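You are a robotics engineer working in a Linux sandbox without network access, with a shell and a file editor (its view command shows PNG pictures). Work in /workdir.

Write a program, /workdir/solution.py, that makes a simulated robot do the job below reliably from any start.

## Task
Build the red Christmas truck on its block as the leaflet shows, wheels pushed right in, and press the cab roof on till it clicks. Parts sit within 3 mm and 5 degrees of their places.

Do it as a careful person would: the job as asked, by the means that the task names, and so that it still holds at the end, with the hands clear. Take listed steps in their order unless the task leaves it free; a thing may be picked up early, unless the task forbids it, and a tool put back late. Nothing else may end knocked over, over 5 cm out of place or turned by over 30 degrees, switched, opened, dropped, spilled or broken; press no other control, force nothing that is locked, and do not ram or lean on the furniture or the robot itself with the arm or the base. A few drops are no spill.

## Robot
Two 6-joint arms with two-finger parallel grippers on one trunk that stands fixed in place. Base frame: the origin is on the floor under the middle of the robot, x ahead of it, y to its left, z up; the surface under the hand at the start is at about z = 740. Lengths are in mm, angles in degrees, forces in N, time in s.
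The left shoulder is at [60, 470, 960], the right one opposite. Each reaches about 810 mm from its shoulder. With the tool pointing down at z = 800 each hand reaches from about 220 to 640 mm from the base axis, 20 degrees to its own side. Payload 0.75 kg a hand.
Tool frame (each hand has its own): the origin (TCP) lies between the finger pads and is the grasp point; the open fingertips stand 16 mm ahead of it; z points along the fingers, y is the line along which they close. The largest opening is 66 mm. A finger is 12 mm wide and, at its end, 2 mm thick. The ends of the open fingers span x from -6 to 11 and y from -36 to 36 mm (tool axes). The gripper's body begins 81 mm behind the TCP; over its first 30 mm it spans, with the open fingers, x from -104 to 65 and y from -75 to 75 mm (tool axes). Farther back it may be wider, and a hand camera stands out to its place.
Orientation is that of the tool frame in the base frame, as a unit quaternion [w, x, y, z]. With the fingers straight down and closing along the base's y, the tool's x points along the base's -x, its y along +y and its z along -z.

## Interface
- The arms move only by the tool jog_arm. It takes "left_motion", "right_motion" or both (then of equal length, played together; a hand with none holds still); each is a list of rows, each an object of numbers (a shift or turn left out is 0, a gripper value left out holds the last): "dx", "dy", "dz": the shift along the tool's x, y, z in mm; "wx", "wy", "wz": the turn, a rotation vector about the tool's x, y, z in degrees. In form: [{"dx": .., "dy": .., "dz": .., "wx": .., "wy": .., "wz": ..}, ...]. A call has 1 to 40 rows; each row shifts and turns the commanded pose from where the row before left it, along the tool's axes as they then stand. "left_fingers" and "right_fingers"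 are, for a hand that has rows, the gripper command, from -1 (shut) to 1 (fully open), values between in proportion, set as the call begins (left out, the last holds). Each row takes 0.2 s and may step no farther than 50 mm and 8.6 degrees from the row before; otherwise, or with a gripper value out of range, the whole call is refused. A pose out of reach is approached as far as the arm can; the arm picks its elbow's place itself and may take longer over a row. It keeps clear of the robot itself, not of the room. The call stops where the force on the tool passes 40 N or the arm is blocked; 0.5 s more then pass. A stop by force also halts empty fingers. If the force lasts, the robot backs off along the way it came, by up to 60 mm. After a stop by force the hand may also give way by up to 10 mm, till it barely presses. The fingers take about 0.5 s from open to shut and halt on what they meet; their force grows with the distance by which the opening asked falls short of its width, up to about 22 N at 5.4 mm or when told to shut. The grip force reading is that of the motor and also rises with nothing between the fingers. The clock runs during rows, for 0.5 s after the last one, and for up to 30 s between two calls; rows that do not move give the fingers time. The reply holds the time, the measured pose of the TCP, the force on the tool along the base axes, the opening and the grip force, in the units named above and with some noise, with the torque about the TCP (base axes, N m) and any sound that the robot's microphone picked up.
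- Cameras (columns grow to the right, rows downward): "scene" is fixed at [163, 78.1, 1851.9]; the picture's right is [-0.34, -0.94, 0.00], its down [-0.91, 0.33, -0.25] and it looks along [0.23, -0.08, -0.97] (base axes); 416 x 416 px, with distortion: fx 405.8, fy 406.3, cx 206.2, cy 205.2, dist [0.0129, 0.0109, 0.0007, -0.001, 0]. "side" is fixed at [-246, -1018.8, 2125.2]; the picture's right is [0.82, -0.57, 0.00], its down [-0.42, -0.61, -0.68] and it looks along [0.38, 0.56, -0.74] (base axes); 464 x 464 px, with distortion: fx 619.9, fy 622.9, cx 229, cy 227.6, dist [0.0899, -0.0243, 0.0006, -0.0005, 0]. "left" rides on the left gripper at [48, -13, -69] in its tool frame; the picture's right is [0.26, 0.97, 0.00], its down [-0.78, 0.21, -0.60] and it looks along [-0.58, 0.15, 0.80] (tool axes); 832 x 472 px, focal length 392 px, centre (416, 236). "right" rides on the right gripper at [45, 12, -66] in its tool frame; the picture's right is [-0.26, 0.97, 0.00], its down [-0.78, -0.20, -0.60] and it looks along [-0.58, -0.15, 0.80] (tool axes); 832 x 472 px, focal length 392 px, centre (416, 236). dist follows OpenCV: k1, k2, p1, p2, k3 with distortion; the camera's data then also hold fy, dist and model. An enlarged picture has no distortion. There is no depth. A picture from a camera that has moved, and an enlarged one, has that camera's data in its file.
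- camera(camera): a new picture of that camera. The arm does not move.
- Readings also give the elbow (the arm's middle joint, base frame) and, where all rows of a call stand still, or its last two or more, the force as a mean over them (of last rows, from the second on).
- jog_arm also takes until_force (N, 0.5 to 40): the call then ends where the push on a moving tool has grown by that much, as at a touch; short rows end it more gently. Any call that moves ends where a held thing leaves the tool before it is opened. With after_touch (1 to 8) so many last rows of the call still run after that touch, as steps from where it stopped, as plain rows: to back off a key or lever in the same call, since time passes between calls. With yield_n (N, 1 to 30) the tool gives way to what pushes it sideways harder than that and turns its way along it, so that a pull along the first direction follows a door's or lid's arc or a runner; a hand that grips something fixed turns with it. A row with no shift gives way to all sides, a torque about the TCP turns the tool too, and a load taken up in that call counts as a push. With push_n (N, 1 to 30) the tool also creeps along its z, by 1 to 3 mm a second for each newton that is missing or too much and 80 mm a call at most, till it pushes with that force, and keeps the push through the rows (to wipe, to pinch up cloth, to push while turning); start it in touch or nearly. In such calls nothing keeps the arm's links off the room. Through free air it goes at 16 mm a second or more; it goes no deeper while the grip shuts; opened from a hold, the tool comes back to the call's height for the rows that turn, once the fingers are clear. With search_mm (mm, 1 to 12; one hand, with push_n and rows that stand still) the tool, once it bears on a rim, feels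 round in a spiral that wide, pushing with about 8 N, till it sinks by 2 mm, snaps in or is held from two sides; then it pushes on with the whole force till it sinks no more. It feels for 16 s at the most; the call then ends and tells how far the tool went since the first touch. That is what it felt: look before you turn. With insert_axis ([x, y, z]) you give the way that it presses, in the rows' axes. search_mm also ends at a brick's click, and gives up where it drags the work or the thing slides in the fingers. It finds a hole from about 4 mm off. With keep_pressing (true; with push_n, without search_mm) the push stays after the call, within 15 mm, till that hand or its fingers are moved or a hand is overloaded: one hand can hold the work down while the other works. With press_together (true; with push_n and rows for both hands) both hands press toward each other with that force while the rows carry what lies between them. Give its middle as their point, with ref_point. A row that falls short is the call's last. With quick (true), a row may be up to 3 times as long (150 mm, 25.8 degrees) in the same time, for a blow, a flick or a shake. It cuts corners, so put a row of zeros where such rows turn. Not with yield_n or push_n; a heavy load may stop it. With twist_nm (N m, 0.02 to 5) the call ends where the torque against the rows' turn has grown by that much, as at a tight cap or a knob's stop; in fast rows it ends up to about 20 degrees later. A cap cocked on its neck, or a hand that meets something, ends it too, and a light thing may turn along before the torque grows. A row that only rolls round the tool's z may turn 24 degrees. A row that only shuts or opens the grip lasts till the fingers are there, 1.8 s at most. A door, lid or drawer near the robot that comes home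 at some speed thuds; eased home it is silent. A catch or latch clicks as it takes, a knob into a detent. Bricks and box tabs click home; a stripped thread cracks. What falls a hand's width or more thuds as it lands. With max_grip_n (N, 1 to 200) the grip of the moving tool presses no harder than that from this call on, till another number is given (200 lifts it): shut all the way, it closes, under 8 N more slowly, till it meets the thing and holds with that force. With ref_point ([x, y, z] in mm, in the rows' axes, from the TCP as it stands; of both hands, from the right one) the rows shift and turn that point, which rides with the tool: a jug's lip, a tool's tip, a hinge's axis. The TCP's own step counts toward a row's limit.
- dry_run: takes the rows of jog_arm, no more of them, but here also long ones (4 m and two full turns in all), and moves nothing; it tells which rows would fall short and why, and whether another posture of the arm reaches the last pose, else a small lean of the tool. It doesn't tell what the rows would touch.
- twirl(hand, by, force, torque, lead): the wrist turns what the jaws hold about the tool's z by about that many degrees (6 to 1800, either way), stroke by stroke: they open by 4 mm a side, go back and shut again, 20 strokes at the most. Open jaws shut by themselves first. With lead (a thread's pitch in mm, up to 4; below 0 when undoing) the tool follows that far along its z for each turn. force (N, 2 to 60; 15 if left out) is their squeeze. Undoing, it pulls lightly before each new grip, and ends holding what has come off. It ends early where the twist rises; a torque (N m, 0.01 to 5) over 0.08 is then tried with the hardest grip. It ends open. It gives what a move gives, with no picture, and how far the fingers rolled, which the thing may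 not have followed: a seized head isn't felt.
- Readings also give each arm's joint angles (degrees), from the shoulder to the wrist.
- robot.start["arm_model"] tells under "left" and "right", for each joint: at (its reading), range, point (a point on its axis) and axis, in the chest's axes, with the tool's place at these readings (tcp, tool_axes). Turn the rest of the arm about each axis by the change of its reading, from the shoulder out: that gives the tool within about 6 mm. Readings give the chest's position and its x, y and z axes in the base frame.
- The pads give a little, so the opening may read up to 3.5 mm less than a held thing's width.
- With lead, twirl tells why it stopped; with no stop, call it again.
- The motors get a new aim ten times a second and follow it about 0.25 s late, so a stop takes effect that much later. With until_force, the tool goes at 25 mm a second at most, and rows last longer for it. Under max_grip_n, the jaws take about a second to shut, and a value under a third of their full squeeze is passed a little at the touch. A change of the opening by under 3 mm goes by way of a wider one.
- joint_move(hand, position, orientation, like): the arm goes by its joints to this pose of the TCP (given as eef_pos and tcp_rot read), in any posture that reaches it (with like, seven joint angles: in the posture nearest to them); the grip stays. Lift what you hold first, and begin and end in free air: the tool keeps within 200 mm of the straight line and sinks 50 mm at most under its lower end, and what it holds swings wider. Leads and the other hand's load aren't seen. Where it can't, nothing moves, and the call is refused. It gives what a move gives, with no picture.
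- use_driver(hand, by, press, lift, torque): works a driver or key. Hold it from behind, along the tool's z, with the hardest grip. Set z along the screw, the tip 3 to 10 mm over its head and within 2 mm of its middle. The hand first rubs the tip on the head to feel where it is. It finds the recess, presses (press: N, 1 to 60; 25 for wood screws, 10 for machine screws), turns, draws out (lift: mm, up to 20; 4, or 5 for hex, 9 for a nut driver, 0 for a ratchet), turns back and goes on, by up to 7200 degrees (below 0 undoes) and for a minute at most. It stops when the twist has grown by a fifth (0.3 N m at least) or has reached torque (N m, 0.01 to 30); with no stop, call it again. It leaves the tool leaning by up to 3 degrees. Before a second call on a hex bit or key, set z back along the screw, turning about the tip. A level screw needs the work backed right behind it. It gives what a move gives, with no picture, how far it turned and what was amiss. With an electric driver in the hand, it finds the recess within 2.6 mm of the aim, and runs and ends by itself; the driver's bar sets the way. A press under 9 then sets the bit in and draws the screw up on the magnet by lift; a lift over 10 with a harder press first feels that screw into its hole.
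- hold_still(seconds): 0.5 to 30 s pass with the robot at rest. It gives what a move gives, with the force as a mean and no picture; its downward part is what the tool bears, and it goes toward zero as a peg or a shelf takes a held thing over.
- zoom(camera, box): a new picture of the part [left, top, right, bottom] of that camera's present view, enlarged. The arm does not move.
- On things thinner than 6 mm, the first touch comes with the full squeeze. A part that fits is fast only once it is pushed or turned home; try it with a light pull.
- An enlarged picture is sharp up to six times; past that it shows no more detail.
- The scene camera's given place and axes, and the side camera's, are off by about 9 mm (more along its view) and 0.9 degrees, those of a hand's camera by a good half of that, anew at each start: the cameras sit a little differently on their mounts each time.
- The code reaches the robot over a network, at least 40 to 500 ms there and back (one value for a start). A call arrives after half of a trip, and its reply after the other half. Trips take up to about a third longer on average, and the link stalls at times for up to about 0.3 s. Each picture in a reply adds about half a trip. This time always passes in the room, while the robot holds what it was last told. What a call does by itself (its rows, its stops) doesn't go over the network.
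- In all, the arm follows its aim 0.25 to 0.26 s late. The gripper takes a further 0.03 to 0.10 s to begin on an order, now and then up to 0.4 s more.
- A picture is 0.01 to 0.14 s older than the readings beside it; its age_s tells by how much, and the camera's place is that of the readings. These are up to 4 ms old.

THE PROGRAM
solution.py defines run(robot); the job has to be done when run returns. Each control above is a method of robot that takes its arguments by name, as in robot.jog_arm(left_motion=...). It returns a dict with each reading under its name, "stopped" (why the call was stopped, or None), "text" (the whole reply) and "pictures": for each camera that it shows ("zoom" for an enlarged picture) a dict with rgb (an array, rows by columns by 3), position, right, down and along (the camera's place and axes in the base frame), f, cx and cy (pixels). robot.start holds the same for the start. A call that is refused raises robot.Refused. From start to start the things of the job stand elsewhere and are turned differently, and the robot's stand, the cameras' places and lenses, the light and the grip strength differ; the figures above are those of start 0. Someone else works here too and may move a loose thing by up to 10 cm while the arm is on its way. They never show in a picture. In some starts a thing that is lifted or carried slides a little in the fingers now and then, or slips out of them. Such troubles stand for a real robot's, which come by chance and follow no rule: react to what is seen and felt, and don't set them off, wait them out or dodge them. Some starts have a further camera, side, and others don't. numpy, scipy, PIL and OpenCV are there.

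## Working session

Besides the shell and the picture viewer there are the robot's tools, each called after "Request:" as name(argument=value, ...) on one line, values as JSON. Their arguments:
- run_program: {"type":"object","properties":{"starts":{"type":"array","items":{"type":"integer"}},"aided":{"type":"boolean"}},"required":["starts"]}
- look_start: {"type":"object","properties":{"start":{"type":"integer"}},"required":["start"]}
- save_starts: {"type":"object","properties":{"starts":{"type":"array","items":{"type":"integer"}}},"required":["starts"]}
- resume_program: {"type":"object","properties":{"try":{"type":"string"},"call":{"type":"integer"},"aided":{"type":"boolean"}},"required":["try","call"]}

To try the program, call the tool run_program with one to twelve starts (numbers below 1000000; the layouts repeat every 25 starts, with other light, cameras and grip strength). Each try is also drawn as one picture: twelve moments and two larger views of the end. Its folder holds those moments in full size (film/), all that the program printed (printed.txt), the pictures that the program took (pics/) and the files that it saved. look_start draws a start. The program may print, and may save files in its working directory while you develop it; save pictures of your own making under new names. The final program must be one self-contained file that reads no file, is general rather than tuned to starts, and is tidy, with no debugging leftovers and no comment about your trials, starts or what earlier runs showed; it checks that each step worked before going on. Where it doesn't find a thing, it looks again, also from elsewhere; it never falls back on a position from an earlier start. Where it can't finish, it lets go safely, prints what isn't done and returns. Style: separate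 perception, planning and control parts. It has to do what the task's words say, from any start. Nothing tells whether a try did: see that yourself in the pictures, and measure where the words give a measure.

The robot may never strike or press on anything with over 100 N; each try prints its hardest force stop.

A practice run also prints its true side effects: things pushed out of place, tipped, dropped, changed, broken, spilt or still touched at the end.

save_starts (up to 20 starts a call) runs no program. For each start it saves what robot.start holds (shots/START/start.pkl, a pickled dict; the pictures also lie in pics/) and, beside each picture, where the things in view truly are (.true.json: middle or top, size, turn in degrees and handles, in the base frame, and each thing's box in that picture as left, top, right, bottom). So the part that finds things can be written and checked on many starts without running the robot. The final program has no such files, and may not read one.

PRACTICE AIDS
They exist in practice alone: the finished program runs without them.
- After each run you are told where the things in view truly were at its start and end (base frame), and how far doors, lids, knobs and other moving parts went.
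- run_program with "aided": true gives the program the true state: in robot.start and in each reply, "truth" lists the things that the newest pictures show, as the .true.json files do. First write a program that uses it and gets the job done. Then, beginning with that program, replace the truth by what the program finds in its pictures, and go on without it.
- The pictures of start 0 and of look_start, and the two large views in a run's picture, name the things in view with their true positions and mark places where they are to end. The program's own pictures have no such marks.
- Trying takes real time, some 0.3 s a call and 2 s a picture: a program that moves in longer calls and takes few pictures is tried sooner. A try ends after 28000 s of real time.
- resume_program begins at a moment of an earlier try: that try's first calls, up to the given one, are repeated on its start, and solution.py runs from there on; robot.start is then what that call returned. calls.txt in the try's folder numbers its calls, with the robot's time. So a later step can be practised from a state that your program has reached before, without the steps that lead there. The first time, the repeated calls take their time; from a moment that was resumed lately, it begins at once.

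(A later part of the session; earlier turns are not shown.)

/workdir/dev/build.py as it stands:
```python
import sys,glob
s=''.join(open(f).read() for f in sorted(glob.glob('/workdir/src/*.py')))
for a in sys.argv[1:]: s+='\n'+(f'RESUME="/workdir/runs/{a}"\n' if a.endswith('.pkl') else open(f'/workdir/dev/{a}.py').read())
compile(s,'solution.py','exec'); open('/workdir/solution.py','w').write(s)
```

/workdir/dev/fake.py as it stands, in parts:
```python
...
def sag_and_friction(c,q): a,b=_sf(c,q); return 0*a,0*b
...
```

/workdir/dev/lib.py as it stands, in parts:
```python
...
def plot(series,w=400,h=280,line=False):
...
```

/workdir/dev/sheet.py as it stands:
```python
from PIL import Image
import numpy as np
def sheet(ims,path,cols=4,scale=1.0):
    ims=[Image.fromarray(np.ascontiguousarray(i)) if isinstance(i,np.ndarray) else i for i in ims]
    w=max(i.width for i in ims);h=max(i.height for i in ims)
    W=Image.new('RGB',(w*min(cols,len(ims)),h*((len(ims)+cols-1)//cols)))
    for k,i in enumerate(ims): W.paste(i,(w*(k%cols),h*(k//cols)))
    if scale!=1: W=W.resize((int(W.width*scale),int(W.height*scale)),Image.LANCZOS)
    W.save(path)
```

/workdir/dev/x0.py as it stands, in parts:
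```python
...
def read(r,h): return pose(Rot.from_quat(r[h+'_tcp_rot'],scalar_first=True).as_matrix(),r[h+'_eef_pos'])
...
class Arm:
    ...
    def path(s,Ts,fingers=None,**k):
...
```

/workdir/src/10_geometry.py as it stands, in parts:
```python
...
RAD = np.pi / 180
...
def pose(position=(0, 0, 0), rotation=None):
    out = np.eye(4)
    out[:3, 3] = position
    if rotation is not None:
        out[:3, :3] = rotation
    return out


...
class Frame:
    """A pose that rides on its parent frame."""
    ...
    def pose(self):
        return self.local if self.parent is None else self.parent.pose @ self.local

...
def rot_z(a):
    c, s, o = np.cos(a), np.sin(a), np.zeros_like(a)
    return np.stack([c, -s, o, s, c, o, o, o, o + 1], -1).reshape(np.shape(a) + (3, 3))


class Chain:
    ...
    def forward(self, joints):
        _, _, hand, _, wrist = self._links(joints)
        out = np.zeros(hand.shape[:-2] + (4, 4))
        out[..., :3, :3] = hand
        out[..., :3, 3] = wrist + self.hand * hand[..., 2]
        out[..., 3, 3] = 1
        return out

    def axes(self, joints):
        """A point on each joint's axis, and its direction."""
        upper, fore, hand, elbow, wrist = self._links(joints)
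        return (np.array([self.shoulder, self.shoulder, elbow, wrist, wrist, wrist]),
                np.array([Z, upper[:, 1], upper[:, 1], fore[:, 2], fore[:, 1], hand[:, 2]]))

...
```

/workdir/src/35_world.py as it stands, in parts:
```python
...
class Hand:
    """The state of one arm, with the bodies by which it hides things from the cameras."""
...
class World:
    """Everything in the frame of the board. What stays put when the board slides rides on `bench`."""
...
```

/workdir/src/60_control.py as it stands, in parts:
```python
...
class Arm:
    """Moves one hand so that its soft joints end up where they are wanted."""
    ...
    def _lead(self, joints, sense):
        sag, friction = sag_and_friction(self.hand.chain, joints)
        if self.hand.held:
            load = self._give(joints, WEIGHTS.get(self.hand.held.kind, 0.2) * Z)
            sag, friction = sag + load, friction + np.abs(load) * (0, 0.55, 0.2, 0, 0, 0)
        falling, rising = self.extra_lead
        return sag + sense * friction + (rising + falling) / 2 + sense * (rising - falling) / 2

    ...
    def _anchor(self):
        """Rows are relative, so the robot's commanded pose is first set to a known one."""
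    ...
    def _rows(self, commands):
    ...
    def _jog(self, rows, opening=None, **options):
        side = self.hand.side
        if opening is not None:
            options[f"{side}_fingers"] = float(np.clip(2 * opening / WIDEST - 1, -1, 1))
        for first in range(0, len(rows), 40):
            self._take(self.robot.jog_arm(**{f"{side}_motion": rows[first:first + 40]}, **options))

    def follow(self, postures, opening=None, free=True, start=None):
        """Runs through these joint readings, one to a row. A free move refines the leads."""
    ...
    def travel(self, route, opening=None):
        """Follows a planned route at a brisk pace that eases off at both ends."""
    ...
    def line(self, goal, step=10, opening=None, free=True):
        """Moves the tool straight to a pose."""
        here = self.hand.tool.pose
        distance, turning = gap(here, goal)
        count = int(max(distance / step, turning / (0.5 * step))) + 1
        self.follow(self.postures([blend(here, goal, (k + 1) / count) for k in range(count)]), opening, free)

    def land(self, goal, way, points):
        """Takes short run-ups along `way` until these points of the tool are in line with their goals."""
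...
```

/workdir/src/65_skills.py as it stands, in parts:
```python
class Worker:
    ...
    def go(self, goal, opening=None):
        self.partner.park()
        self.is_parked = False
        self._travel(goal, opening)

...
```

Request:
run_program(starts=[1,8], aided=true)

```text
start 1: the program ran to its end; ended at 1004 s after 538 calls; force stops 0; side effects: none; picture: runs/021_start1/film.png
truly, at the start (base frame, mm): truck wheel middle [312.0, 100.0, 771.0], turned 89.0 degrees; truck wheel middle [427.0, 83.0, 771.0], turned 114.0 degrees; bed side middle [546.0, 68.0, 766.0], turned -58.0 degrees; stake rail middle [525.0, 145.0, 775.0], turned 0.0 degrees; little fir tree middle [642.0, 243.0, 790.0], turned 95.0 degrees; truck wheel middle [290.0, -174.0, 771.0], turned 0.0 degrees; truck wheel middle [397.0, -195.0, 771.0], turned 116.0 degrees; bed side middle [500.0, -180.0, 766.0], turned 0.0 degrees; stake rail middle [597.0, -372.0, 762.0], turned 167.0 degrees; little fir tree middle [469.0, -296.0, 799.0], turned -169.0 degrees; truck hood middle [294.0, 203.0, 768.0], turned -164.0 degrees; truck cab middle [380.0, -290.0, 789.0], turned 0.0 degrees; radiator grille middle [400.0, 195.0, 773.0], turned 0.0 degrees; tailgate middle [470.0, 210.0, 773.0], turned 0.0 degrees; cab roof middle [290.0, -335.0, 756.0], turned -91.0 degrees; truck chassis middle [422.0, -50.0, 781.0], turned 0.0 degrees
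truly, at the end (base frame, mm): truck wheel middle [344.0, -12.0, 775.0], turned 180.0 degrees; truck wheel middle [498.0, -11.0, 775.0], turned -179.0 degrees; bed side middle [497.0, -6.0, 802.0], turned -179.0 degrees; stake rail middle [525.0, 145.0, 775.0], turned 0.0 degrees; little fir tree middle [642.0, 243.0, 790.0], turned 95.0 degrees; truck wheel middle [498.0, -88.0, 775.0], turned -1.0 degrees; truck wheel middle [345.0, -90.0, 775.0], turned 2.0 degrees; bed side middle [499.0, -92.0, 802.0], turned 0.0 degrees; stake rail middle [597.0, -372.0, 762.0], turned 167.0 degrees; little fir tree middle [469.0, -296.0, 799.0], turned -169.0 degrees; truck hood middle [344.0, -51.0, 804.0], turned 1.0 degrees; truck cab middle [409.0, -50.0, 825.0], turned 1.0 degrees; radiator grille middle [304.0, -52.0, 797.0], turned 0.0 degrees; tailgate middle [418.0, 129.0, 752.0], turned 115.0 degrees; cab roof middle [409.0, -50.0, 864.0], turned 1.0 degrees; red napkin middle [376.0, 425.0, 756.0], its own corners [[355.0, 524.0, 741.0], [283.0, 417.0, 745.0], [344.0, 330.0, 769.0], [477.0, 463.0, 741.0]], 35% lying open
At the grille: the grille won't go into its place.
At the tailgate: the tailgate won't go into its place.
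At the tailgate: no tailgate can be brought to its place.
At the tailgate: no tailgate can be brought to its place.
At the tailgate: no tailgate can be brought to its place.
At the tailgate: no tailgate can be brought to its place.
At the tailgate: no tailgate can be brought to its place.
At the tailgate: no tailgate can be brought to its place.
At the tailgate: no tailgate can be brought to its place.
At the tailgate: no tailgate can be brought to its place.
At the tailgate: no tailgate can be brought to its place.
At the tailgate: no tailgate can be brought to its place.
At the tailgate: no tailgate can be brought to its place.
At the tailgate: no tailgate can be brought to its place.
At the tailgate: no tailgate can be brought to its place.
Not done: tailgate, rear tree, front tree, left stake rail, right stake rail.

start 8: the program ran to its end; ended at 399 s after 190 calls; force stops 0; side effects: none; picture: runs/021_start8/film.png
truly, at the start (base frame, mm): truck wheel middle [390.0, 74.0, 771.0], turned -180.0 degrees; truck wheel middle [461.0, 41.0, 771.0], turned -88.0 degrees; bed side middle [578.0, 92.0, 766.0], turned -13.0 degrees; stake rail middle [625.0, 145.0, 775.0], turned 0.0 degrees; little fir tree middle [459.0, 112.0, 799.0], turned 108.0 degrees; truck wheel middle [365.0, -180.0, 771.0], turned -150.0 degrees; truck wheel middle [487.0, -154.0, 771.0], turned -67.0 degrees; bed side middle [658.0, -182.0, 766.0], turned -26.0 degrees; stake rail middle [726.0, -371.0, 762.0], turned -109.0 degrees; little fir tree middle [604.0, -313.0, 799.0], turned 142.0 degrees; truck hood middle [389.0, 230.0, 768.0], turned 106.0 degrees; truck cab middle [514.0, -331.0, 789.0], turned -56.0 degrees; radiator grille middle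 [500.0, 195.0, 773.0], turned 0.0 degrees; tailgate middle [570.0, 210.0, 773.0], turned 0.0 degrees; cab roof middle [390.0, -290.0, 756.0], turned 0.0 degrees; truck chassis middle [522.0, -50.0, 781.0], turned 0.0 degrees
truly, at the end (base frame, mm): truck wheel middle [388.0, 126.0, 763.0], turned -175.0 degrees; truck wheel middle [444.0, -10.0, 775.0], turned 178.0 degrees; bed side middle [578.0, 92.0, 766.0], turned -12.0 degrees; stake rail middle [625.0, 145.0, 775.0], turned 0.0 degrees; little fir tree middle [459.0, 112.0, 799.0], turned 108.0 degrees; truck wheel middle [443.0, -86.0, 775.0], turned -1.0 degrees; truck wheel middle [598.0, -12.0, 775.0], turned 179.0 degrees; bed side middle [659.0, -182.0, 766.0], turned -26.0 degrees; stake rail middle [726.0, -371.0, 762.0], turned -109.0 degrees; little fir tree middle [604.0, -313.0, 799.0], turned 142.0 degrees; truck hood middle [389.0, 230.0, 768.0], turned 106.0 degrees; truck cab middle [514.0, -331.0, 789.0], turned -56.0 degrees; radiator grille middle [500.0, 195.0, 773.0], turned 0.0 degrees; tailgate middle [570.0, 210.0, 773.0], turned 0.0 degrees; cab roof middle [390.0, -290.0, 756.0], turned 0.0 degrees; red napkin middle [476.0, 425.0, 756.0], its own corners [[455.0, 524.0, 741.0], [383.0, 417.0, 745.0], [444.0, 330.0, 769.0], [577.0, 463.0, 741.0]], 35% lying open
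At the front left wheel: the fingers met something on the way to the wheel.
At the rear left wheel: the wheel is no longer where it was.
At the rear right wheel: no wheel can be brought to its place.
At the rear right wheel: no wheel can be brought to its place.
At the rear right wheel: no wheel can be brought to its place.
At the rear right wheel: no wheel can be brought to its place.
At the rear right wheel: no wheel can be brought to its place.
At the rear right wheel: no wheel can be brought to its place.
At the rear right wheel: no wheel can be brought to its place.
At the rear right wheel: no wheel can be brought to its place.
At the rear right wheel: no wheel can be brought to its place.
At the rear right wheel: no wheel can be brought to its place.
At the rear right wheel: no wheel can be brought to its place.
At the rear right wheel: no wheel can be brought to its place.
At the rear right wheel: no wheel can be brought to its place.
At the rear right wheel: no wheel can be brought to its place.
Not done: rear right wheel, cab, hood, roof, grille, left bed side, right bed side, tailgate, rear tree, front tree, left stake rail, right stake rail.
```

```bash
cd /workdir && cat > dev/sum.py <<'E'
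# one line per carry
import sys,re,glob
for d in sorted(sum((glob.glob(f'/workdir/runs/{a}') for a in sys.argv[1:]),[])):
    out=d.split('/')[-1]
    for l in open(d+'/log.txt'):
        t,l=l[:6].strip(),l[6:].strip(); w=l.split(' ')
        if w[0]=='==': m=re.match(r'== (.*?) [\d.]+s (.*?)( \[|$)',l); out+=f"\n{t.split('.')[0]} {m[1]}"+('' if m[2] in m[1] else f'({m[2]})')+('' if 'short' in l else '>rest')
        elif w[0]=='scrub': out+=' s'
        elif w[0]=='misfit': out+=f" {w[1][0]}"+re.sub(r'\.?\s+',' ',l[l.index('['):]).replace('[ ','[').replace('0.','.')
        elif w[0] in('MISHAP','TEXT','CRASH','BENCH','END','SURVEY'): out+=' '+l[:70].replace('MISHAP','!')
        elif w[0] in('PRESS','OFF'): out+=' '+w[0]
    print(out)
E
python dev/sum.py '021*'
```

```text
021_start1
12 front left wheel f[1.1 1 .6] c[.3 .9 .8]
73 rear left wheel f[2.4 .6 1.9] c[1.4 .4 1.7] PRESS c[.2 1.2 1.1]
137 front right wheel f[21.1 2.5 4.7] f[.1 .7 .1] c[.4 1.1 1 ]
214 rear right wheel f[1.3 .4 .8] c[.6 .7 1.9]
263 cab f[.5 .1 .1] c[.2 .2 .2]
306 hood f[-.3 .2 .2] c[-.2 .3 .2]
357 roof TEXT ['heard: snap'] f[.8 .1 .1] c[.7 .2 .7]
410 grille f[9.1 1.6 3.3] s s s f[13.5 4.5 1.6] s s s f[14.2 3.8 2.2] s s s f[12.7 3.2 .4] s s s f[12.4 4.9 1.8] s s s f[14 1.5 1.9] ! the grille won't go into its place
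589 grille s f[4.4 .5 .2] c[-.2 .4 .3]
646 left bed side>rest
684 left bed side f[-.3 .2 .4] c[-.2 .1 .3]
731 right bed side f[-.3 .2 .6] c[-.2 .3 .3]
781 tailgate s s s f[9.6 1.8 .4] s s s f[10 2.6 .8] s s s f[9.1 3.3 1.6] s s s f[8.9 1.6 1.3] s s s f[9.3 2.3 .8] s s s f[9.5 1.9 .6] ! the tailgate won't go into its place SURVEY
1004 tailgate(None)>rest ! no tailgate can be brought to its place SURVEY
1004 tailgate(None)>rest ! no tailgate can be brought to its place SURVEY
1004 tailgate(None)>rest ! no tailgate can be brought to its place SURVEY
1004 tailgate(None)>rest ! no tailgate can be brought to its place SURVEY
1004 tailgate(None)>rest ! no tailgate can be brought to its place SURVEY
1004 tailgate(None)>rest ! no tailgate can be brought to its place SURVEY
1004 tailgate(None)>rest ! no tailgate can be brought to its place SURVEY
1004 tailgate(None)>rest ! no tailgate can be brought to its place SURVEY
1004 tailgate(None)>rest ! no tailgate can be brought to its place SURVEY
1004 tailgate(None)>rest ! no tailgate can be brought to its place SURVEY
1004 tailgate(None)>rest ! no tailgate can be brought to its place SURVEY
1004 tailgate(None)>rest ! no tailgate can be brought to its place SURVEY
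1004 tailgate(None)>rest ! no tailgate can be brought to its place END cpu 43 MB 193
021_start8
15 front left wheel ! the fingers met something on the way to the wheel
36 front left wheel f[21.1 2.2 3.5] f[21.7 3.4 4 ] f[22 7.6 1.1] f[3 .5 .7] c[2.4 1.2 1.3] PRESS c[.3 .9 .9]
177 rear left wheel ! the wheel is no longer where it was SURVEY
193 rear left wheel>rest
228 rear left wheel f[.1 .2 .2] c[.9 .9 1.1]
302 front right wheel f[21 1.7 1.6] f[-0 .8 .1] c[.4 .9 1.2]
391 rear right wheel(None)>rest ! no wheel can be brought to its place SURVEY
399 rear right wheel(None)>rest ! no wheel can be brought to its place SURVEY
399 rear right wheel(None)>rest ! no wheel can be brought to its place SURVEY
399 rear right wheel(None)>rest ! no wheel can be brought to its place SURVEY
399 rear right wheel(None)>rest ! no wheel can be brought to its place SURVEY
399 rear right wheel(None)>rest ! no wheel can be brought to its place SURVEY
399 rear right wheel(None)>rest ! no wheel can be brought to its place SURVEY
399 rear right wheel(None)>rest ! no wheel can be brought to its place SURVEY
399 rear right wheel(None)>rest ! no wheel can be brought to its place SURVEY
399 rear right wheel(None)>rest ! no wheel can be brought to its place SURVEY
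399 rear right wheel(None)>rest ! no wheel can be brought to its place SURVEY
399 rear right wheel(None)>rest ! no wheel can be brought to its place SURVEY
399 rear right wheel(None)>rest ! no wheel can be brought to its place SURVEY
399 rear right wheel(None)>rest ! no wheel can be brought to its place END cpu 17 MB 189
```

```bash
cd /workdir && f(){ awk -v a=$2 -v b=$3 '$1>=a && $1<=b' runs/$1/log.txt | cut -c8-120 | sed 's/\. / /g;s/\b0\././g'; }; f 021_start1 410 480; echo; f 021_start1 781 832; echo;  f 021_start8 0 36
```

```text
 L66 view b0.83 t0.2 c0.81/.4 True .82/.8 [-.1 0 -0 .5 -.5 0 ]
 misfit check roof [.7 .2 .7]
CK 228
== grille .3s grille [-25 245 24.] cost 13 l w46 tilt20 gaze18 skew0 spare23 at[ 0 0 38.] short5/0
 L67 pick b0.78 t0.4 c0.64/.4 True .80/.8 [ .3 .1 -.1 0 .1 0 ]
 L68 pick b0.78 t0.6 c0.52/.5 True .71/.8 [ 0 -.2 -.6 -.1 -.1 0 ]
 grip 44.8 [-.7 -.4 .2]
 L69 watch b0.76 t0.6 c0.62/.5 True .66/1.2 [ .6 -.9 -.1 -.6 -1.2 .4]
 L70 watch b0.81 t0.2 c0.79/.4 True .69/1.0 [ 3.1 .4 .7 -1.3 -3.8 .3]
 creep True [-0 .1 2.1]
 L71 watch b0.82 t0.1 c0.84/.4 True .71/1.0 [-.1 .2 .3 -.2 .2 .1]
 land [-.2 .3 2.5 -.4 .3 2.4]
 creep True [2.2 .1 .6]
 L72 watch b0.81 t0.4 c0.80/.6 True .68/1.9 [-1.9 -.4 3.1 -1.3 3.1 -0 ]
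 misfit fit grille [9.1 1.6 3.3]
 L73 watch b0.81 t0.1 c0.82/.5 True .72/1.0 [ 1.9 1.1 -.6 1.8 -2.3 -.1]
 creep True [-.3 -1.2 4.1]
 L74 watch b0.82 t0.2 c0.83/.5 True .71/1.0 [-.1 .5 -.5 .8 0 -.2]
 land [-.8 .1 -2.3 -.7 .1 -2.2]
 creep False [ .5 -1.8 6 ]
 scrub .5 [ .9 -2.8 5.9]
 scrub 1.0 [ 1.3 -2.6 5.8]
 scrub 1.5 [ 1.8 -4 5.5]
 L75 watch b0.80 t0.5 c0.82/.6 True .79/1.5 [-1.2 -.3 2.3 .1 2 -0 ]
 misfit fit grille [13.5 4.5 1.6]
 L76 watch b0.81 t0.2 c0.81/.5 True .69/1.0 [ 2.1 1.8 -.5 2 -2.7 -.4]
 creep True [-.8 .5 -.8]
 L77 watch b0.81 t0.2 c0.84/.5 True .75/1.0 [-.1 -.1 -.7 .2 -.1 -.1]

 L120 view b0.82 t0.2 c0.71/.4 True .70/.7 [ .1 .2 .3 .4 -0 -.1]
 misfit check right bed side [-.2 .3 .3]
CK 422
== tailgate .1s tailgate [ 45 260 24.] cost 12 l w6 tilt45 gaze11 skew5 spare8 at[ 0 0 39.] short3/0
 L121 pick b0.79 t0.7 c0.00/.4 True .79/.8 [ 0 -.1 -.1 .2 -0 -.1]
 L122 pick b0.79 t0.4 c0.00/.4 True .81/.8 [-.2 .1 -.1 .1 .1 0 ]
 grip 5.0 [-.3 -.3 .3]
 L123 watch b0.83 t0.6 c0.00/.4 True .75/.8 [-2.2 -.4 .3 1.3 1.9 2.5]
 L124 watch b0.83 t0.3 c0.85/.4 True .72/.7 [ .3 .7 .5 .6 -.3 -0 ]
 creep True [-.4 .7 -1.6]
 L125 watch b0.83 t0.2 c0.80/.4 True .73/.6 [-.2 .3 -.1 .6 .3 .1]
 land [-.5 .5 -1 -.5 .5 -.9]
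 creep False [ 2.1 -.2 6.3]
 scrub .5 [ 2 -1.5 5.1]

 L1 get_ready b0.81 t0.0 c0.79/.4 
 L2 get_ready b0.80 t0.0 c0.79/.4 
CK 6
== front left wheel .1s wheel [-64 91 23.] cost 5 l w46 tilt25 gaze16 skew15 spare23 at[-1 -7 -3.] short2/0
 L3 view b0.82 t0.1 c0.82/.4 True .82/.4 [-0 .1 0 0 0 0 ]
 L4 pick b0.83 t0.3 c0.65/.4 True .80/.7 [-.1 -.2 -.3 -.3 .2 .2]
 L5 pick b0.82 t0.2 c0.64/.4 True .82/.7 [-0 -0 -.3 .1 .7 -0 ]
MISHAP the fingers met something on the way to the wheel
```

```bash
cd /workdir && cat > dev/crop.py <<'E'
# crop.py x0 y0 x1 y1 scale run:n run:n ...
import sys,glob,os,cv2,numpy as np
x0,y0,x1,y1=map(int,sys.argv[1:5]); k=float(sys.argv[5]); ims=[]
for a in sys.argv[6:]:
    if ':' in a: d,a=a.split(':')
    ims.append(cv2.resize(cv2.imread(glob.glob(f'/workdir/runs/{d}/L{int(a):03}_*')[0])[y0:y1,x0:x1],None,fx=k,fy=k,interpolation=cv2.INTER_CUBIC))
n=max(1,min(len(ims),1600//ims[0].shape[1])); ims+=[0*ims[0]]*(-len(ims)%n)
cv2.imwrite('/tmp/a.png',np.vstack([np.hstack(ims[i:i+n]) for i in range(0,len(ims),n)]))
E
python dev/crop.py 180 20 660 400 1 021_start1:69 70 75 125 126 021_start8:5
```

```text
(no output)
```

View /tmp/a.png

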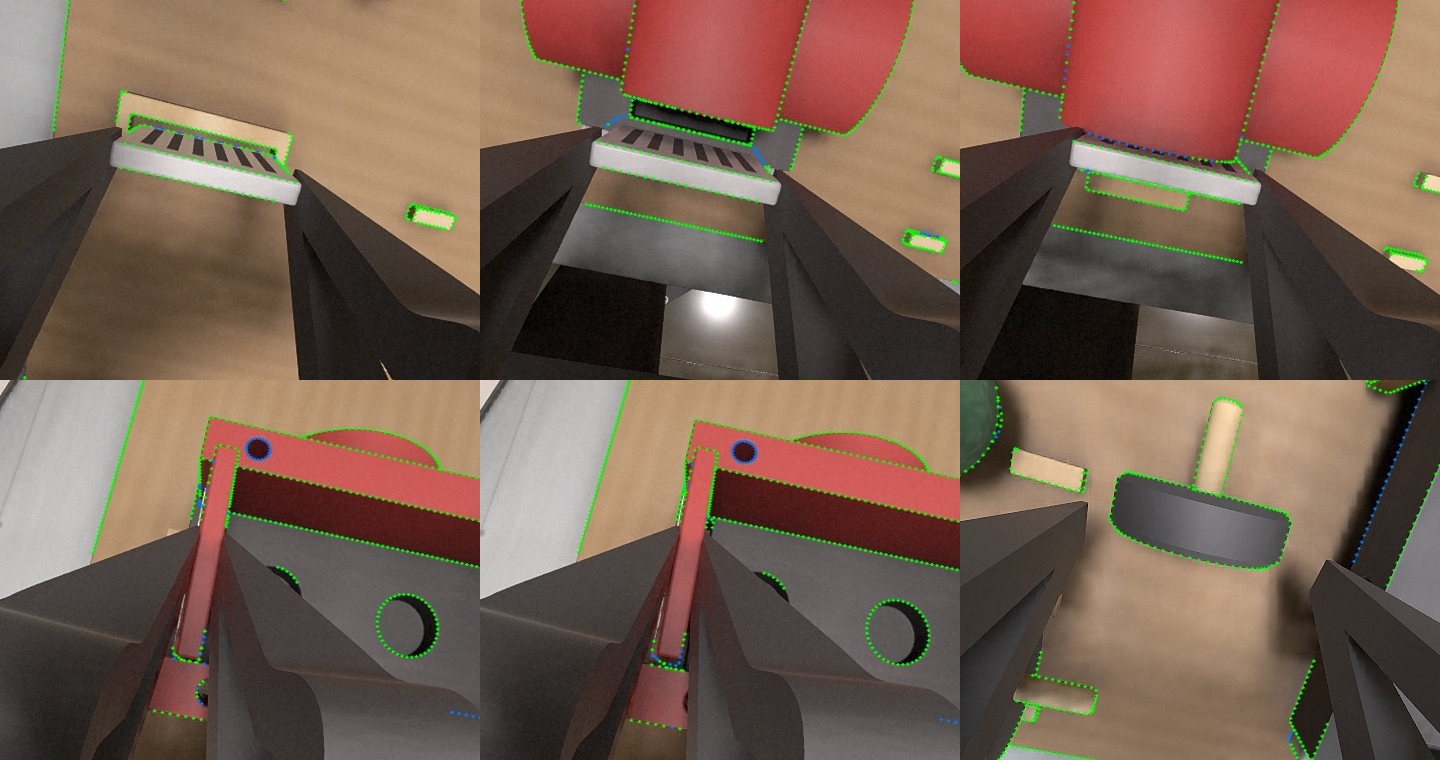

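```bash
cd /workdir && f(){ awk -v a=$2 -v b=$3 '$1>=a && $1<=b' runs/$1/log.txt | cut -c8-120 | sed 's/\. / /g;s/\b0\././g'; }; f 021_start8 36 180 | grep -vE "misfit|CK|==|watch" | cut -c1-60;  f 021_start1 137 214 | grep -E "land|creep"; python - <<'E'
exec(open('/workdir/dev/lib.py').read())
R=pickle.load(open(f'/workdir/runs/021_start8/rec.pkl','rb')); S=pickle.load(open(f"/workdir/shots/8/start.pkl",'rb')); c=Hand('left',S,Frame()).chain
for r in R:
    if r['k']=='jog' and (28<r['t']<37 or 58<r['t']<75) and r['cmd'] is not None: print(round(r['t']),r['tag'][-2],(c.forward(r['q'])-c.forward(r['want']))[:3,3].round(1),(r['want']-r['q0'])[:3],(r['q']-r['want']).round(1))
E
python dev/crop.py 0 0 832 472 .47 021_start8:3 9 $(ls runs/021_start8 | grep -E "L0(1|2|3)._(view|press)" | cut -c2-4 | head -6)
```

```text
 L6 view b0.82 t0.5 c0.81/.4 True .81/.4 [ 0 .1 0 0 0 -0 ]
 L7 pick b0.82 t0.2 c0.68/.4 True .83/1.2 [-.1 .5 -.3 -.1 -.
 L8 pick b0.80 t0.3 c0.66/.4 True .83/.9 [ 0 -.2 .2 .1 -1 -.
 grip 44.5 [-1 .1 0 ]
 creep True [1.6 .9 2.1]
 land [1.7 .6 2.3]
 creep False [ 1.1 21.2 -2.9]
 creep True [ .8 -1.1 .7]
 land [-.3 -.8 -.9]
 creep False [ 1.6 22.6 -3.9]
 creep True [-.6 -.2 1.5]
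 land [-0 .7 .1]
 creep False [ 3.2 21.8 -2.9]
 creep True [-1.1 -.9 0 ]
 land [-.1 .8 -.3]
 creep True [1.2 2.5 .9]
 L22 check b0.83 t1.6 c0.65/.4 True .65/1.0 [-.6 -1.5 -.2 1.
 L23 view b0.81 t0.6 c0.72/.4 True .76/1.0 [-.3 -0 .1 -.4 .1
PRESS front left wheel
 L24 press b0.62 t0.5 c0.76/.4 
 creep False [ 5.2 6.2 -2.2]
 L25 check b0.61 t0.2 c0.62/.4 True .48/1.4 [ .2 .3 .2 -1.1 
 L26 view b0.81 t0.3 c0.71/.4 True .74/1.2 [-.3 0 -0 .6 .1 .
 creep True [-.1 -1.7 -.8]
 land [ .1 -1.1 0 ]
 creep False [ .1 -22.2 -3.3]
 creep True [ .1 -.8 -.6]
 land [-.1 -.9 -.3]
 creep True [ .2 -1.9 -.2]
31 line [ 0.4 -1.9  1.7] [ 0.79  3.38 -1.62] [-0.1  0.1 -0.6 -0.   0.3 -0. ]
34 line [-0.6 -0.8  2.2] [ 0.46  2.74 -1.45] [-0.1 -0.2  0.1  0.1  0.1 -0.2]
35 line [-0.  -2.2  3.4] [ 0.13  0.25 -0.07] [-0.1 -0.1 -0.6 -0.4  0.4  0.4]
60 line [ 0.2 -1.1 -1.6] [-0.   -2.95 -0.53] [ 0.   0.2 -0.1 -0.1 -0.3  0.1]
66 travel [-1.3 -1.1 -0.1] [9.62 1.38 0.12] [-0.2 -0.   0.1  0.1 -0.1 -0.1]
69 creep [1.6 1.2 0.3] [-0.17  1.14 -1.19] [ 0.1  0.  -0.1  0.3  0.1  0. ]
71 creep [1.7 0.8 2.2] [-0.48  1.13 -1.09] [ 0.1 -0.2 -0.2  0.4  0.3 -0.2]
74 land [0.5 1.3 0.5] [ 0.07  0.45 -0.35] [ 0.1 -0.2  0.3 -0.  -0.1  0.3]
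```

View /tmp/a.png

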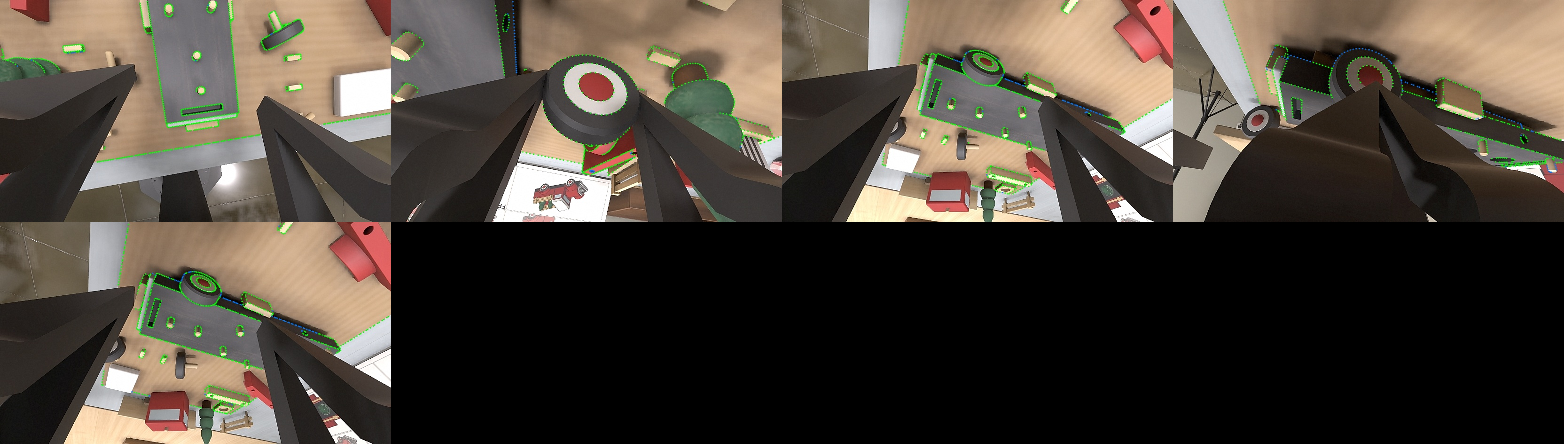

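```bash
cd /workdir && cat > dev/ik1.py <<'E'
def run(robot):
    import pickle
    W=World(robot.start); h=W.hands[0]; A=Arm(robot,W,h); out=[]; rg=np.random.default_rng(0)
    for base in ([-25,38,52,10,70,100],[-25,20,85,-20,60,-30]):
        base=np.array(base,float); A.travel([h.joints,base]); A.extra_lead*=0
        for k in range(72 if base[1]>30 else 45):
            amp=(0,.7,1.6)[k%3]; q0=h.joints; q=base+rg.uniform(-1,1,6)*(1,1.2,2,1.5,1.5,1.5); s=np.sign(q-q0); c=q+A._lead(q,s)
            cmds=[c-(q-q0)/2,c,c,c,c]; cmds=[x+np.eye(6)[5]*amp*w for x,w in zip(cmds,(1,-1,1,-1.8,0))]
            A._jog(list(A._rows(cmds))); qa=h.joints; ja=A.reply['left_joint angles']
            A._jog([{'dx':0.}]*2) if k%8==0 else 0
            out.append(dict(amp=amp,q0=q0,want=q,cmd=c,q=qa,later=h.joints,ja=ja,base=base[1]))
    base=np.array([-25,38,52,10,70,100.]); A.travel([h.joints,base]); c=base+A._lead(base,0)
    for step in (np.array([0,-.1,.2,0,-.1,0]),np.array([0,0,0,0,.05,0]),np.array([.025,0,0,0,0,0]),np.array([0,0,0,0,0,.1])):
        for k in range(26):
            c=c+step*(1 if k<14 else -1); A._jog(list(A._rows([c]))); out.append(dict(amp=-1,cmd=c,q=h.joints))
    pickle.dump(out,open('d.pkl','wb'))
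E
python dev/build.py truthsurvey ik1
```

```text
(no output)
```

Request:
run_program(starts=[8], aided=true)

```text
start 8: the program ran to its end; ended at 367 s after 240 calls; force stops 0; side effects: none; picture: runs/022_start8/film.png
truly, at the start (base frame, mm): truck wheel middle [390.0, 74.0, 771.0], turned -180.0 degrees; truck wheel middle [461.0, 41.0, 771.0], turned -88.0 degrees; bed side middle [578.0, 92.0, 766.0], turned -13.0 degrees; stake rail middle [625.0, 145.0, 775.0], turned 0.0 degrees; little fir tree middle [459.0, 112.0, 799.0], turned 108.0 degrees; truck wheel middle [365.0, -180.0, 771.0], turned -150.0 degrees; truck wheel middle [487.0, -154.0, 771.0], turned -67.0 degrees; bed side middle [658.0, -182.0, 766.0], turned -26.0 degrees; stake rail middle [726.0, -371.0, 762.0], turned -109.0 degrees; little fir tree middle [604.0, -313.0, 799.0], turned 142.0 degrees; truck hood middle [389.0, 230.0, 768.0], turned 106.0 degrees; truck cab middle [514.0, -331.0, 789.0], turned -56.0 degrees; radiator grille middle [500.0, 195.0, 773.0], turned 0.0 degrees; tailgate middle [570.0, 210.0, 773.0], turned 0.0 degrees; cab roof middle [390.0, -290.0, 756.0], turned 0.0 degrees; truck chassis middle [522.0, -50.0, 781.0], turned 0.0 degrees
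truly, at the end (base frame, mm): truck wheel middle [390.0, 74.0, 771.0], turned -180.0 degrees; truck wheel middle [461.0, 41.0, 771.0], turned -88.0 degrees; bed side middle [578.0, 92.0, 766.0], turned -13.0 degrees; stake rail middle [625.0, 145.0, 775.0], turned 0.0 degrees; little fir tree middle [459.0, 112.0, 799.0], turned 108.0 degrees; truck wheel middle [365.0, -180.0, 771.0], turned -150.0 degrees; truck wheel middle [487.0, -154.0, 771.0], turned -67.0 degrees; bed side middle [658.0, -182.0, 766.0], turned -26.0 degrees; stake rail middle [726.0, -371.0, 762.0], turned -109.0 degrees; little fir tree middle [604.0, -313.0, 799.0], turned 142.0 degrees; truck hood middle [389.0, 230.0, 768.0], turned 106.0 degrees; truck cab middle [514.0, -331.0, 789.0], turned -56.0 degrees; radiator grille middle [500.0, 195.0, 773.0], turned 0.0 degrees; tailgate middle [570.0, 210.0, 773.0], turned 0.0 degrees; cab roof middle [390.0, -290.0, 756.0], turned 0.0 degrees; green napkin middle [670.0, 412.0, 760.0], its own corners [[734.0, 517.0, 742.0], [683.0, 430.0, 741.0], [634.0, 298.0, 741.0], [655.0, 451.0, 796.0]], 19% lying open
```

```bash
cd /workdir && cat > dev/a4.py <<'E'
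exec(open('/workdir/dev/lib.py').read())
D=pickle.load(open('/workdir/runs/022_start8/d.pkl','rb')); S=pickle.load(open(f"/workdir/shots/8/start.pkl",'rb')); c=Hand('left',S,Frame()).chain
for b in (38,20):
  for amp in (0,.7,1.6):
    R=[r for r in D if r['amp']==amp and r['base']==b]; L=np.array([r['cmd']-r['q']-sag_and_friction(c,r['q'])[0] for r in R]); d=np.array([r['want']-r['q0'] for r in R]); o=[]
    for j in range(6):
        m=abs(d[:,j])>.4; A=np.c_[np.ones(m.sum()),np.sign(d[m,j])]; x=np.linalg.lstsq(A,L[m,j],rcond=None)[0]; o.append((*x,(L[m,j]-A@x).std()))
    o=np.array(o).T; e=np.array([rot_z(r['q'][0]*RAD).T@(c.forward(r['q'])-c.forward(r['want']))[:3,3] for r in R]); print(b,amp,'off',o[0],'fr',o[1],'sd',o[2],'rtz',e.std(0))
R=[r for r in D if r['amp']<0]; ims=[]
for k,j in enumerate((4,4,0,5)):
    r=R[26*k:26*k+26]; ims.append(plot([([x['cmd'][j]-r[0]['cmd'][j] for x in r],[x['q'][j]-r[0]['cmd'][j] for x in r])],330,260,True))
cv2.imwrite('/tmp/a.png',np.hstack(ims))
E
python dev/a4.py | sed 's/  */ /g;s/\b0\././g'
```

```text
38 0 off [ .02 .07 -.05 -.04 .09 -.03] fr [.13 .81 .19 .12 .16 .12] sd [.09 .15 .27 .12 .25 .15] rtz [.85 .63 1.43]
38 .7 off [ .01 -.01 -. . .12 .15] fr [ .14 .73 .21 .05 .09 -.02] sd [.06 .14 .27 .09 .2 .13] rtz [1.09 .67 2.3 ]
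38 1.6 off [-.02 .03 -.03 .03 .12 .14] fr [ .11 .74 .21 .01 .01 -.01] sd [.06 .1 .17 .08 .14 .14] rtz [1.08 .52 2.49]
20 0 off [-.02 -.04 .1 -.1 -.02 .02] fr [.2 .68 .23 .17 .21 .13] sd [.11 .11 .23 .18 .29 .17] rtz [.75 .66 .94]
20 .7 off [ .02 . .03 -.15 .09 .2 ] fr [.16 .63 .27 .03 .03 .08] sd [.06 .1 .15 .16 .11 .18] rtz [1.12 .61 1.43]
20 1.6 off [ .03 -.02 -. -.22 .13 .28] fr [ .06 .63 .23 .04 -.02 .11] sd [.07 .08 .09 .08 .12 .23] rtz [1.23 .68 1.72]
```

View /tmp/a.png

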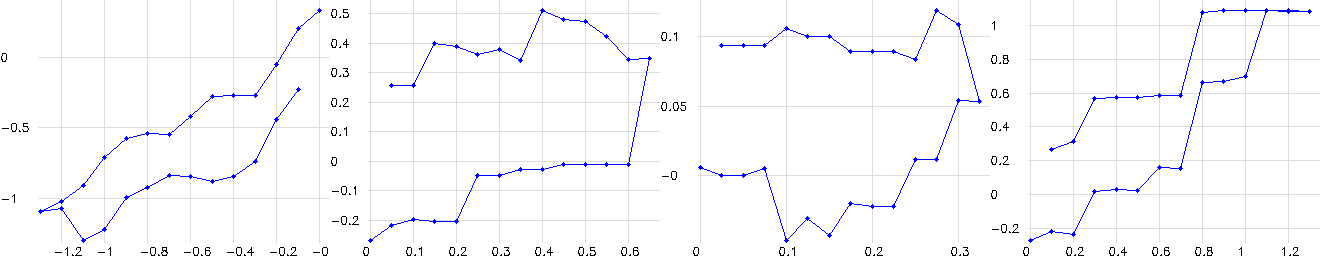

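```bash
cd /workdir && cat > dev/a5.py <<'E'
exec(open('/workdir/dev/lib.py').read())
S=pickle.load(open(f"/workdir/shots/8/start.pkl",'rb')); c=Hand('left',S,Frame()).chain; A=[]
for d in('020_start1','020_start12','021_start1','021_start8'):
    for r in pickle.load(open(f'/workdir/runs/{d}/rec.pkl','rb')):
        if r['k']=='jog' and r['cmd'] is not None and r['tag'][-2] in('line','travel') and abs(r['q']-r['want']).max()<1.2:
            T=c.forward(r['q']); ax=c.axes(r['q'])[1]; A.append((r['cmd'][-1]-r['q'],ax@np.cross(T[:3,2],Z),ax@np.cross(T[:3,0],Z),np.sign(r['cmd'][-2]-r['cmd'][-1])))
A=np.array(A)
for j in(3,4,5):
    M=np.c_[A[:,1:,j],np.ones(len(A))]; x=np.linalg.lstsq(M,A[:,0,j],rcond=None)[0]; print(j,x,(A[:,0,j]-M@x).std().round(2),A[:,0,j].std().round(2))
E
python dev/a5.py
```

```text
3 [ 0.58 -0.03  0.03  0.03] 0.19 0.24
4 [ 0.18 -0.04  0.06 -0.01] 0.23 0.24
5 [-0.    0.14  0.04 -0.02] 0.24 0.25
```

```bash
cd /workdir && cat > /tmp/e.py <<'E'
import sys; sys.path.insert(0,'/workdir/dev'); from ed import ed
ed(60,("    outward = chain.forward","class Arm"),'''    tool = chain.forward(joints)
    outward = tool[:2, 2] @ (np.cos(waist), np.sin(waist))
    on_elbow = 3.38 * np.sin(shoulder + elbow) + 0.75 * outward
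    on_shoulder = 5.85 * np.sin(shoulder) + on_elbow
    on_wrist = chain.axes(joints)[1][3:] @ np.cross(tool[:3, 2], Z)
    return (np.r_[0, -0.166 * on_shoulder, -0.14 * on_elbow, on_wrist * (0.58, 0.15, 0)],
            np.array([0.1, 0.2 + 0.08 * abs(on_shoulder), 0.24, 0.03, 0.03, 0.06]))


''',
("    def follow(","    def miss"),'''    def follow(self, postures, opening=None, free=True, exact=False, start=None):
        """Runs through these joint readings, one to a row. A free move refines the leads.

        The first row takes up the friction and the last one lets some of it go. The robot ignores
        what is left of an aim below a millimetre, so an exact move ends with a shake of the roll,
        which makes it work the aim out afresh.
        """
        if not self.aim_is_known:
            self._anchor()
        postures = np.vstack([self.hand.joints if start is None else start, postures])
        senses = np.clip(np.diff(postures, axis=0) / 0.02, -1, 1)
        commands = [joints + self._lead(joints, sense) for joints, sense in zip(postures, [senses[0], *senses])]
        commands += [commands[-1] + (0, 0, 0, 0, 0, roll) for roll in (self.SHAKE if exact else [0])]
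        self.wanted = postures[-1]
        commands += [self.wanted + self._lead(self.wanted, (0.7, 0.5, 0.7, 1, 1, 1) * senses[-1])]
        self._jog(list(self._rows(commands)), opening)
        if free and self.miss() > self.FAR_OFF:
            self.aim_is_known = False
        elif free and exact:
            miss = np.clip(self.wanted - self.hand.joints, -0.4, 0.4)
            share = (0.3 + 0.15 * np.outer((-1, 1), senses[-1])) * np.abs(senses[-1])
            self.extra_lead = np.clip(self.extra_lead + share * miss, -0.6, 0.6)

''',"    FAR_OFF = 9\n","    FAR_OFF = 9\n    SHAKE = (1.3, -1.3, 1.3, -1.3)\n",
"for k in range(count)]), opening, free)","for k in range(count)]),\n                    opening, free, exact)","opening=None, free=True):\n        \"\"\"Moves","opening=None, free=True, exact=False):\n        \"\"\"Moves",
"self.follow([joints - run_up, joints - 1.2 * run_up, joints - run_up / 2, joints])","self.follow([joints - run_up, joints - 1.2 * run_up, joints - run_up / 2, joints], exact=True)")
ed(60,"78, 37, 10.4","78, 90, 10.4")
E
python /tmp/e.py; cat > dev/ik1.py <<'E'
def run(robot):
    import pickle
    W=World(robot.start); h=W.hands[0]; A=Arm(robot,W,h); out=[]; rg=np.random.default_rng(0)
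    for bi,(base,way) in enumerate((([-45,38,52,10,70,100],-Y),([-45,38,52,10,70,100],-Z),([-45,53,26,25,55,-30],-Z))):
        base=np.array(base,float); A.travel([h.joints,base])
        for k in range(16):
            G=h.model.forward(base+rg.uniform(-1,1,6)*(1,1.2,2,1.5,1.5,1.5)); e=lambda:(h.tool.pose-G)[:3,3]; E=[]
            A.line(pose(12*Z)@G); A.line(G,4,exact=True); E.append(e()); t=A.reply['time']
            A.land(G,way,np.array([[0,0,30.]])); E.append(e()); t=A.reply['time']-t
            v=k%2; A.follow(A.postures([pose(d*way)@G for d in ((4,),(2,4))[v]]),free=False,start=A.wanted,exact=v==1); G=pose(4*way)@G; E.append(e())
            out.append((bi,v,t,np.array(E)))
    pickle.dump(out,open('d.pkl','wb'))
    for b in range(3):
        E=np.array([o[3] for o in out if o[0]==b]); r=lambda x:np.sqrt((x**2).mean(0)).round(2)
        print(b,r(E[:,0]),r(E[:,1]),np.mean([o[2] for o in out if o[0]==b]).round(1),'adv',*[(r(E[v::2,2]),E[v::2,2].mean(0).round(1)) for v in(0,1)])
E
python dev/build.py truthsurvey ik1
```

```text
(no output)
```

Request:
run_program(starts=[8], aided=true)

```text
start 8: the program ran to its end; ended at 546 s after 217 calls; force stops 0; side effects: none; picture: runs/023_start8/film.png
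truly, at the start (base frame, mm): truck wheel middle [390.0, 74.0, 771.0], turned -180.0 degrees; truck wheel middle [461.0, 41.0, 771.0], turned -88.0 degrees; bed side middle [578.0, 92.0, 766.0], turned -13.0 degrees; stake rail middle [625.0, 145.0, 775.0], turned 0.0 degrees; little fir tree middle [459.0, 112.0, 799.0], turned 108.0 degrees; truck wheel middle [365.0, -180.0, 771.0], turned -150.0 degrees; truck wheel middle [487.0, -154.0, 771.0], turned -67.0 degrees; bed side middle [658.0, -182.0, 766.0], turned -26.0 degrees; stake rail middle [726.0, -371.0, 762.0], turned -109.0 degrees; little fir tree middle [604.0, -313.0, 799.0], turned 142.0 degrees; truck hood middle [389.0, 230.0, 768.0], turned 106.0 degrees; truck cab middle [514.0, -331.0, 789.0], turned -56.0 degrees; radiator grille middle [500.0, 195.0, 773.0], turned 0.0 degrees; tailgate middle [570.0, 210.0, 773.0], turned 0.0 degrees; cab roof middle [390.0, -290.0, 756.0], turned 0.0 degrees; truck chassis middle [522.0, -50.0, 781.0], turned 0.0 degrees
truly, at the end (base frame, mm): truck wheel middle [390.0, 74.0, 771.0], turned -180.0 degrees; truck wheel middle [461.0, 41.0, 771.0], turned -88.0 degrees; bed side middle [578.0, 92.0, 766.0], turned -13.0 degrees; stake rail middle [625.0, 145.0, 775.0], turned 0.0 degrees; little fir tree middle [459.0, 112.0, 799.0], turned 108.0 degrees; truck wheel middle [365.0, -180.0, 771.0], turned -150.0 degrees; truck wheel middle [487.0, -154.0, 771.0], turned -67.0 degrees; bed side middle [658.0, -182.0, 766.0], turned -26.0 degrees; stake rail middle [726.0, -371.0, 762.0], turned -109.0 degrees; little fir tree middle [604.0, -313.0, 799.0], turned 142.0 degrees; truck hood middle [389.0, 230.0, 768.0], turned 106.0 degrees; truck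 cab middle [514.0, -331.0, 789.0], turned -56.0 degrees; radiator grille middle [500.0, 195.0, 773.0], turned 0.0 degrees; tailgate middle [570.0, 210.0, 773.0], turned 0.0 degrees; cab roof middle [390.0, -290.0, 756.0], turned 0.0 degrees; truck chassis middle [522.0, -50.0, 781.0], turned 0.0 degrees
0 [0.45 0.58 1.21] [0.23 0.65 0.34] 4.3 adv (array([0.55, 0.86, 1.97]), array([-0.2,  0.7,  1.7])) (array([0.4 , 0.48, 0.53]), array([0.1, 0.2, 0.1]))
1 [0.56 0.48 0.71] [0.41 0.29 0.84] 3.9 adv (array([0.41, 0.41, 1.04]), array([ 0.1, -0.3,  0.6])) (array([0.61, 0.36, 0.83]), array([0.1, 0.1, 0.2]))
2 [0.53 0.7  2.33] [0.29 0.59 2.28] 4.1 adv (array([0.46, 0.59, 2.71]), array([ 0.1, -0.4, -1.5])) (array([0.45, 0.52, 1.62]), array([ 0.1, -0. , -0.6]))
```

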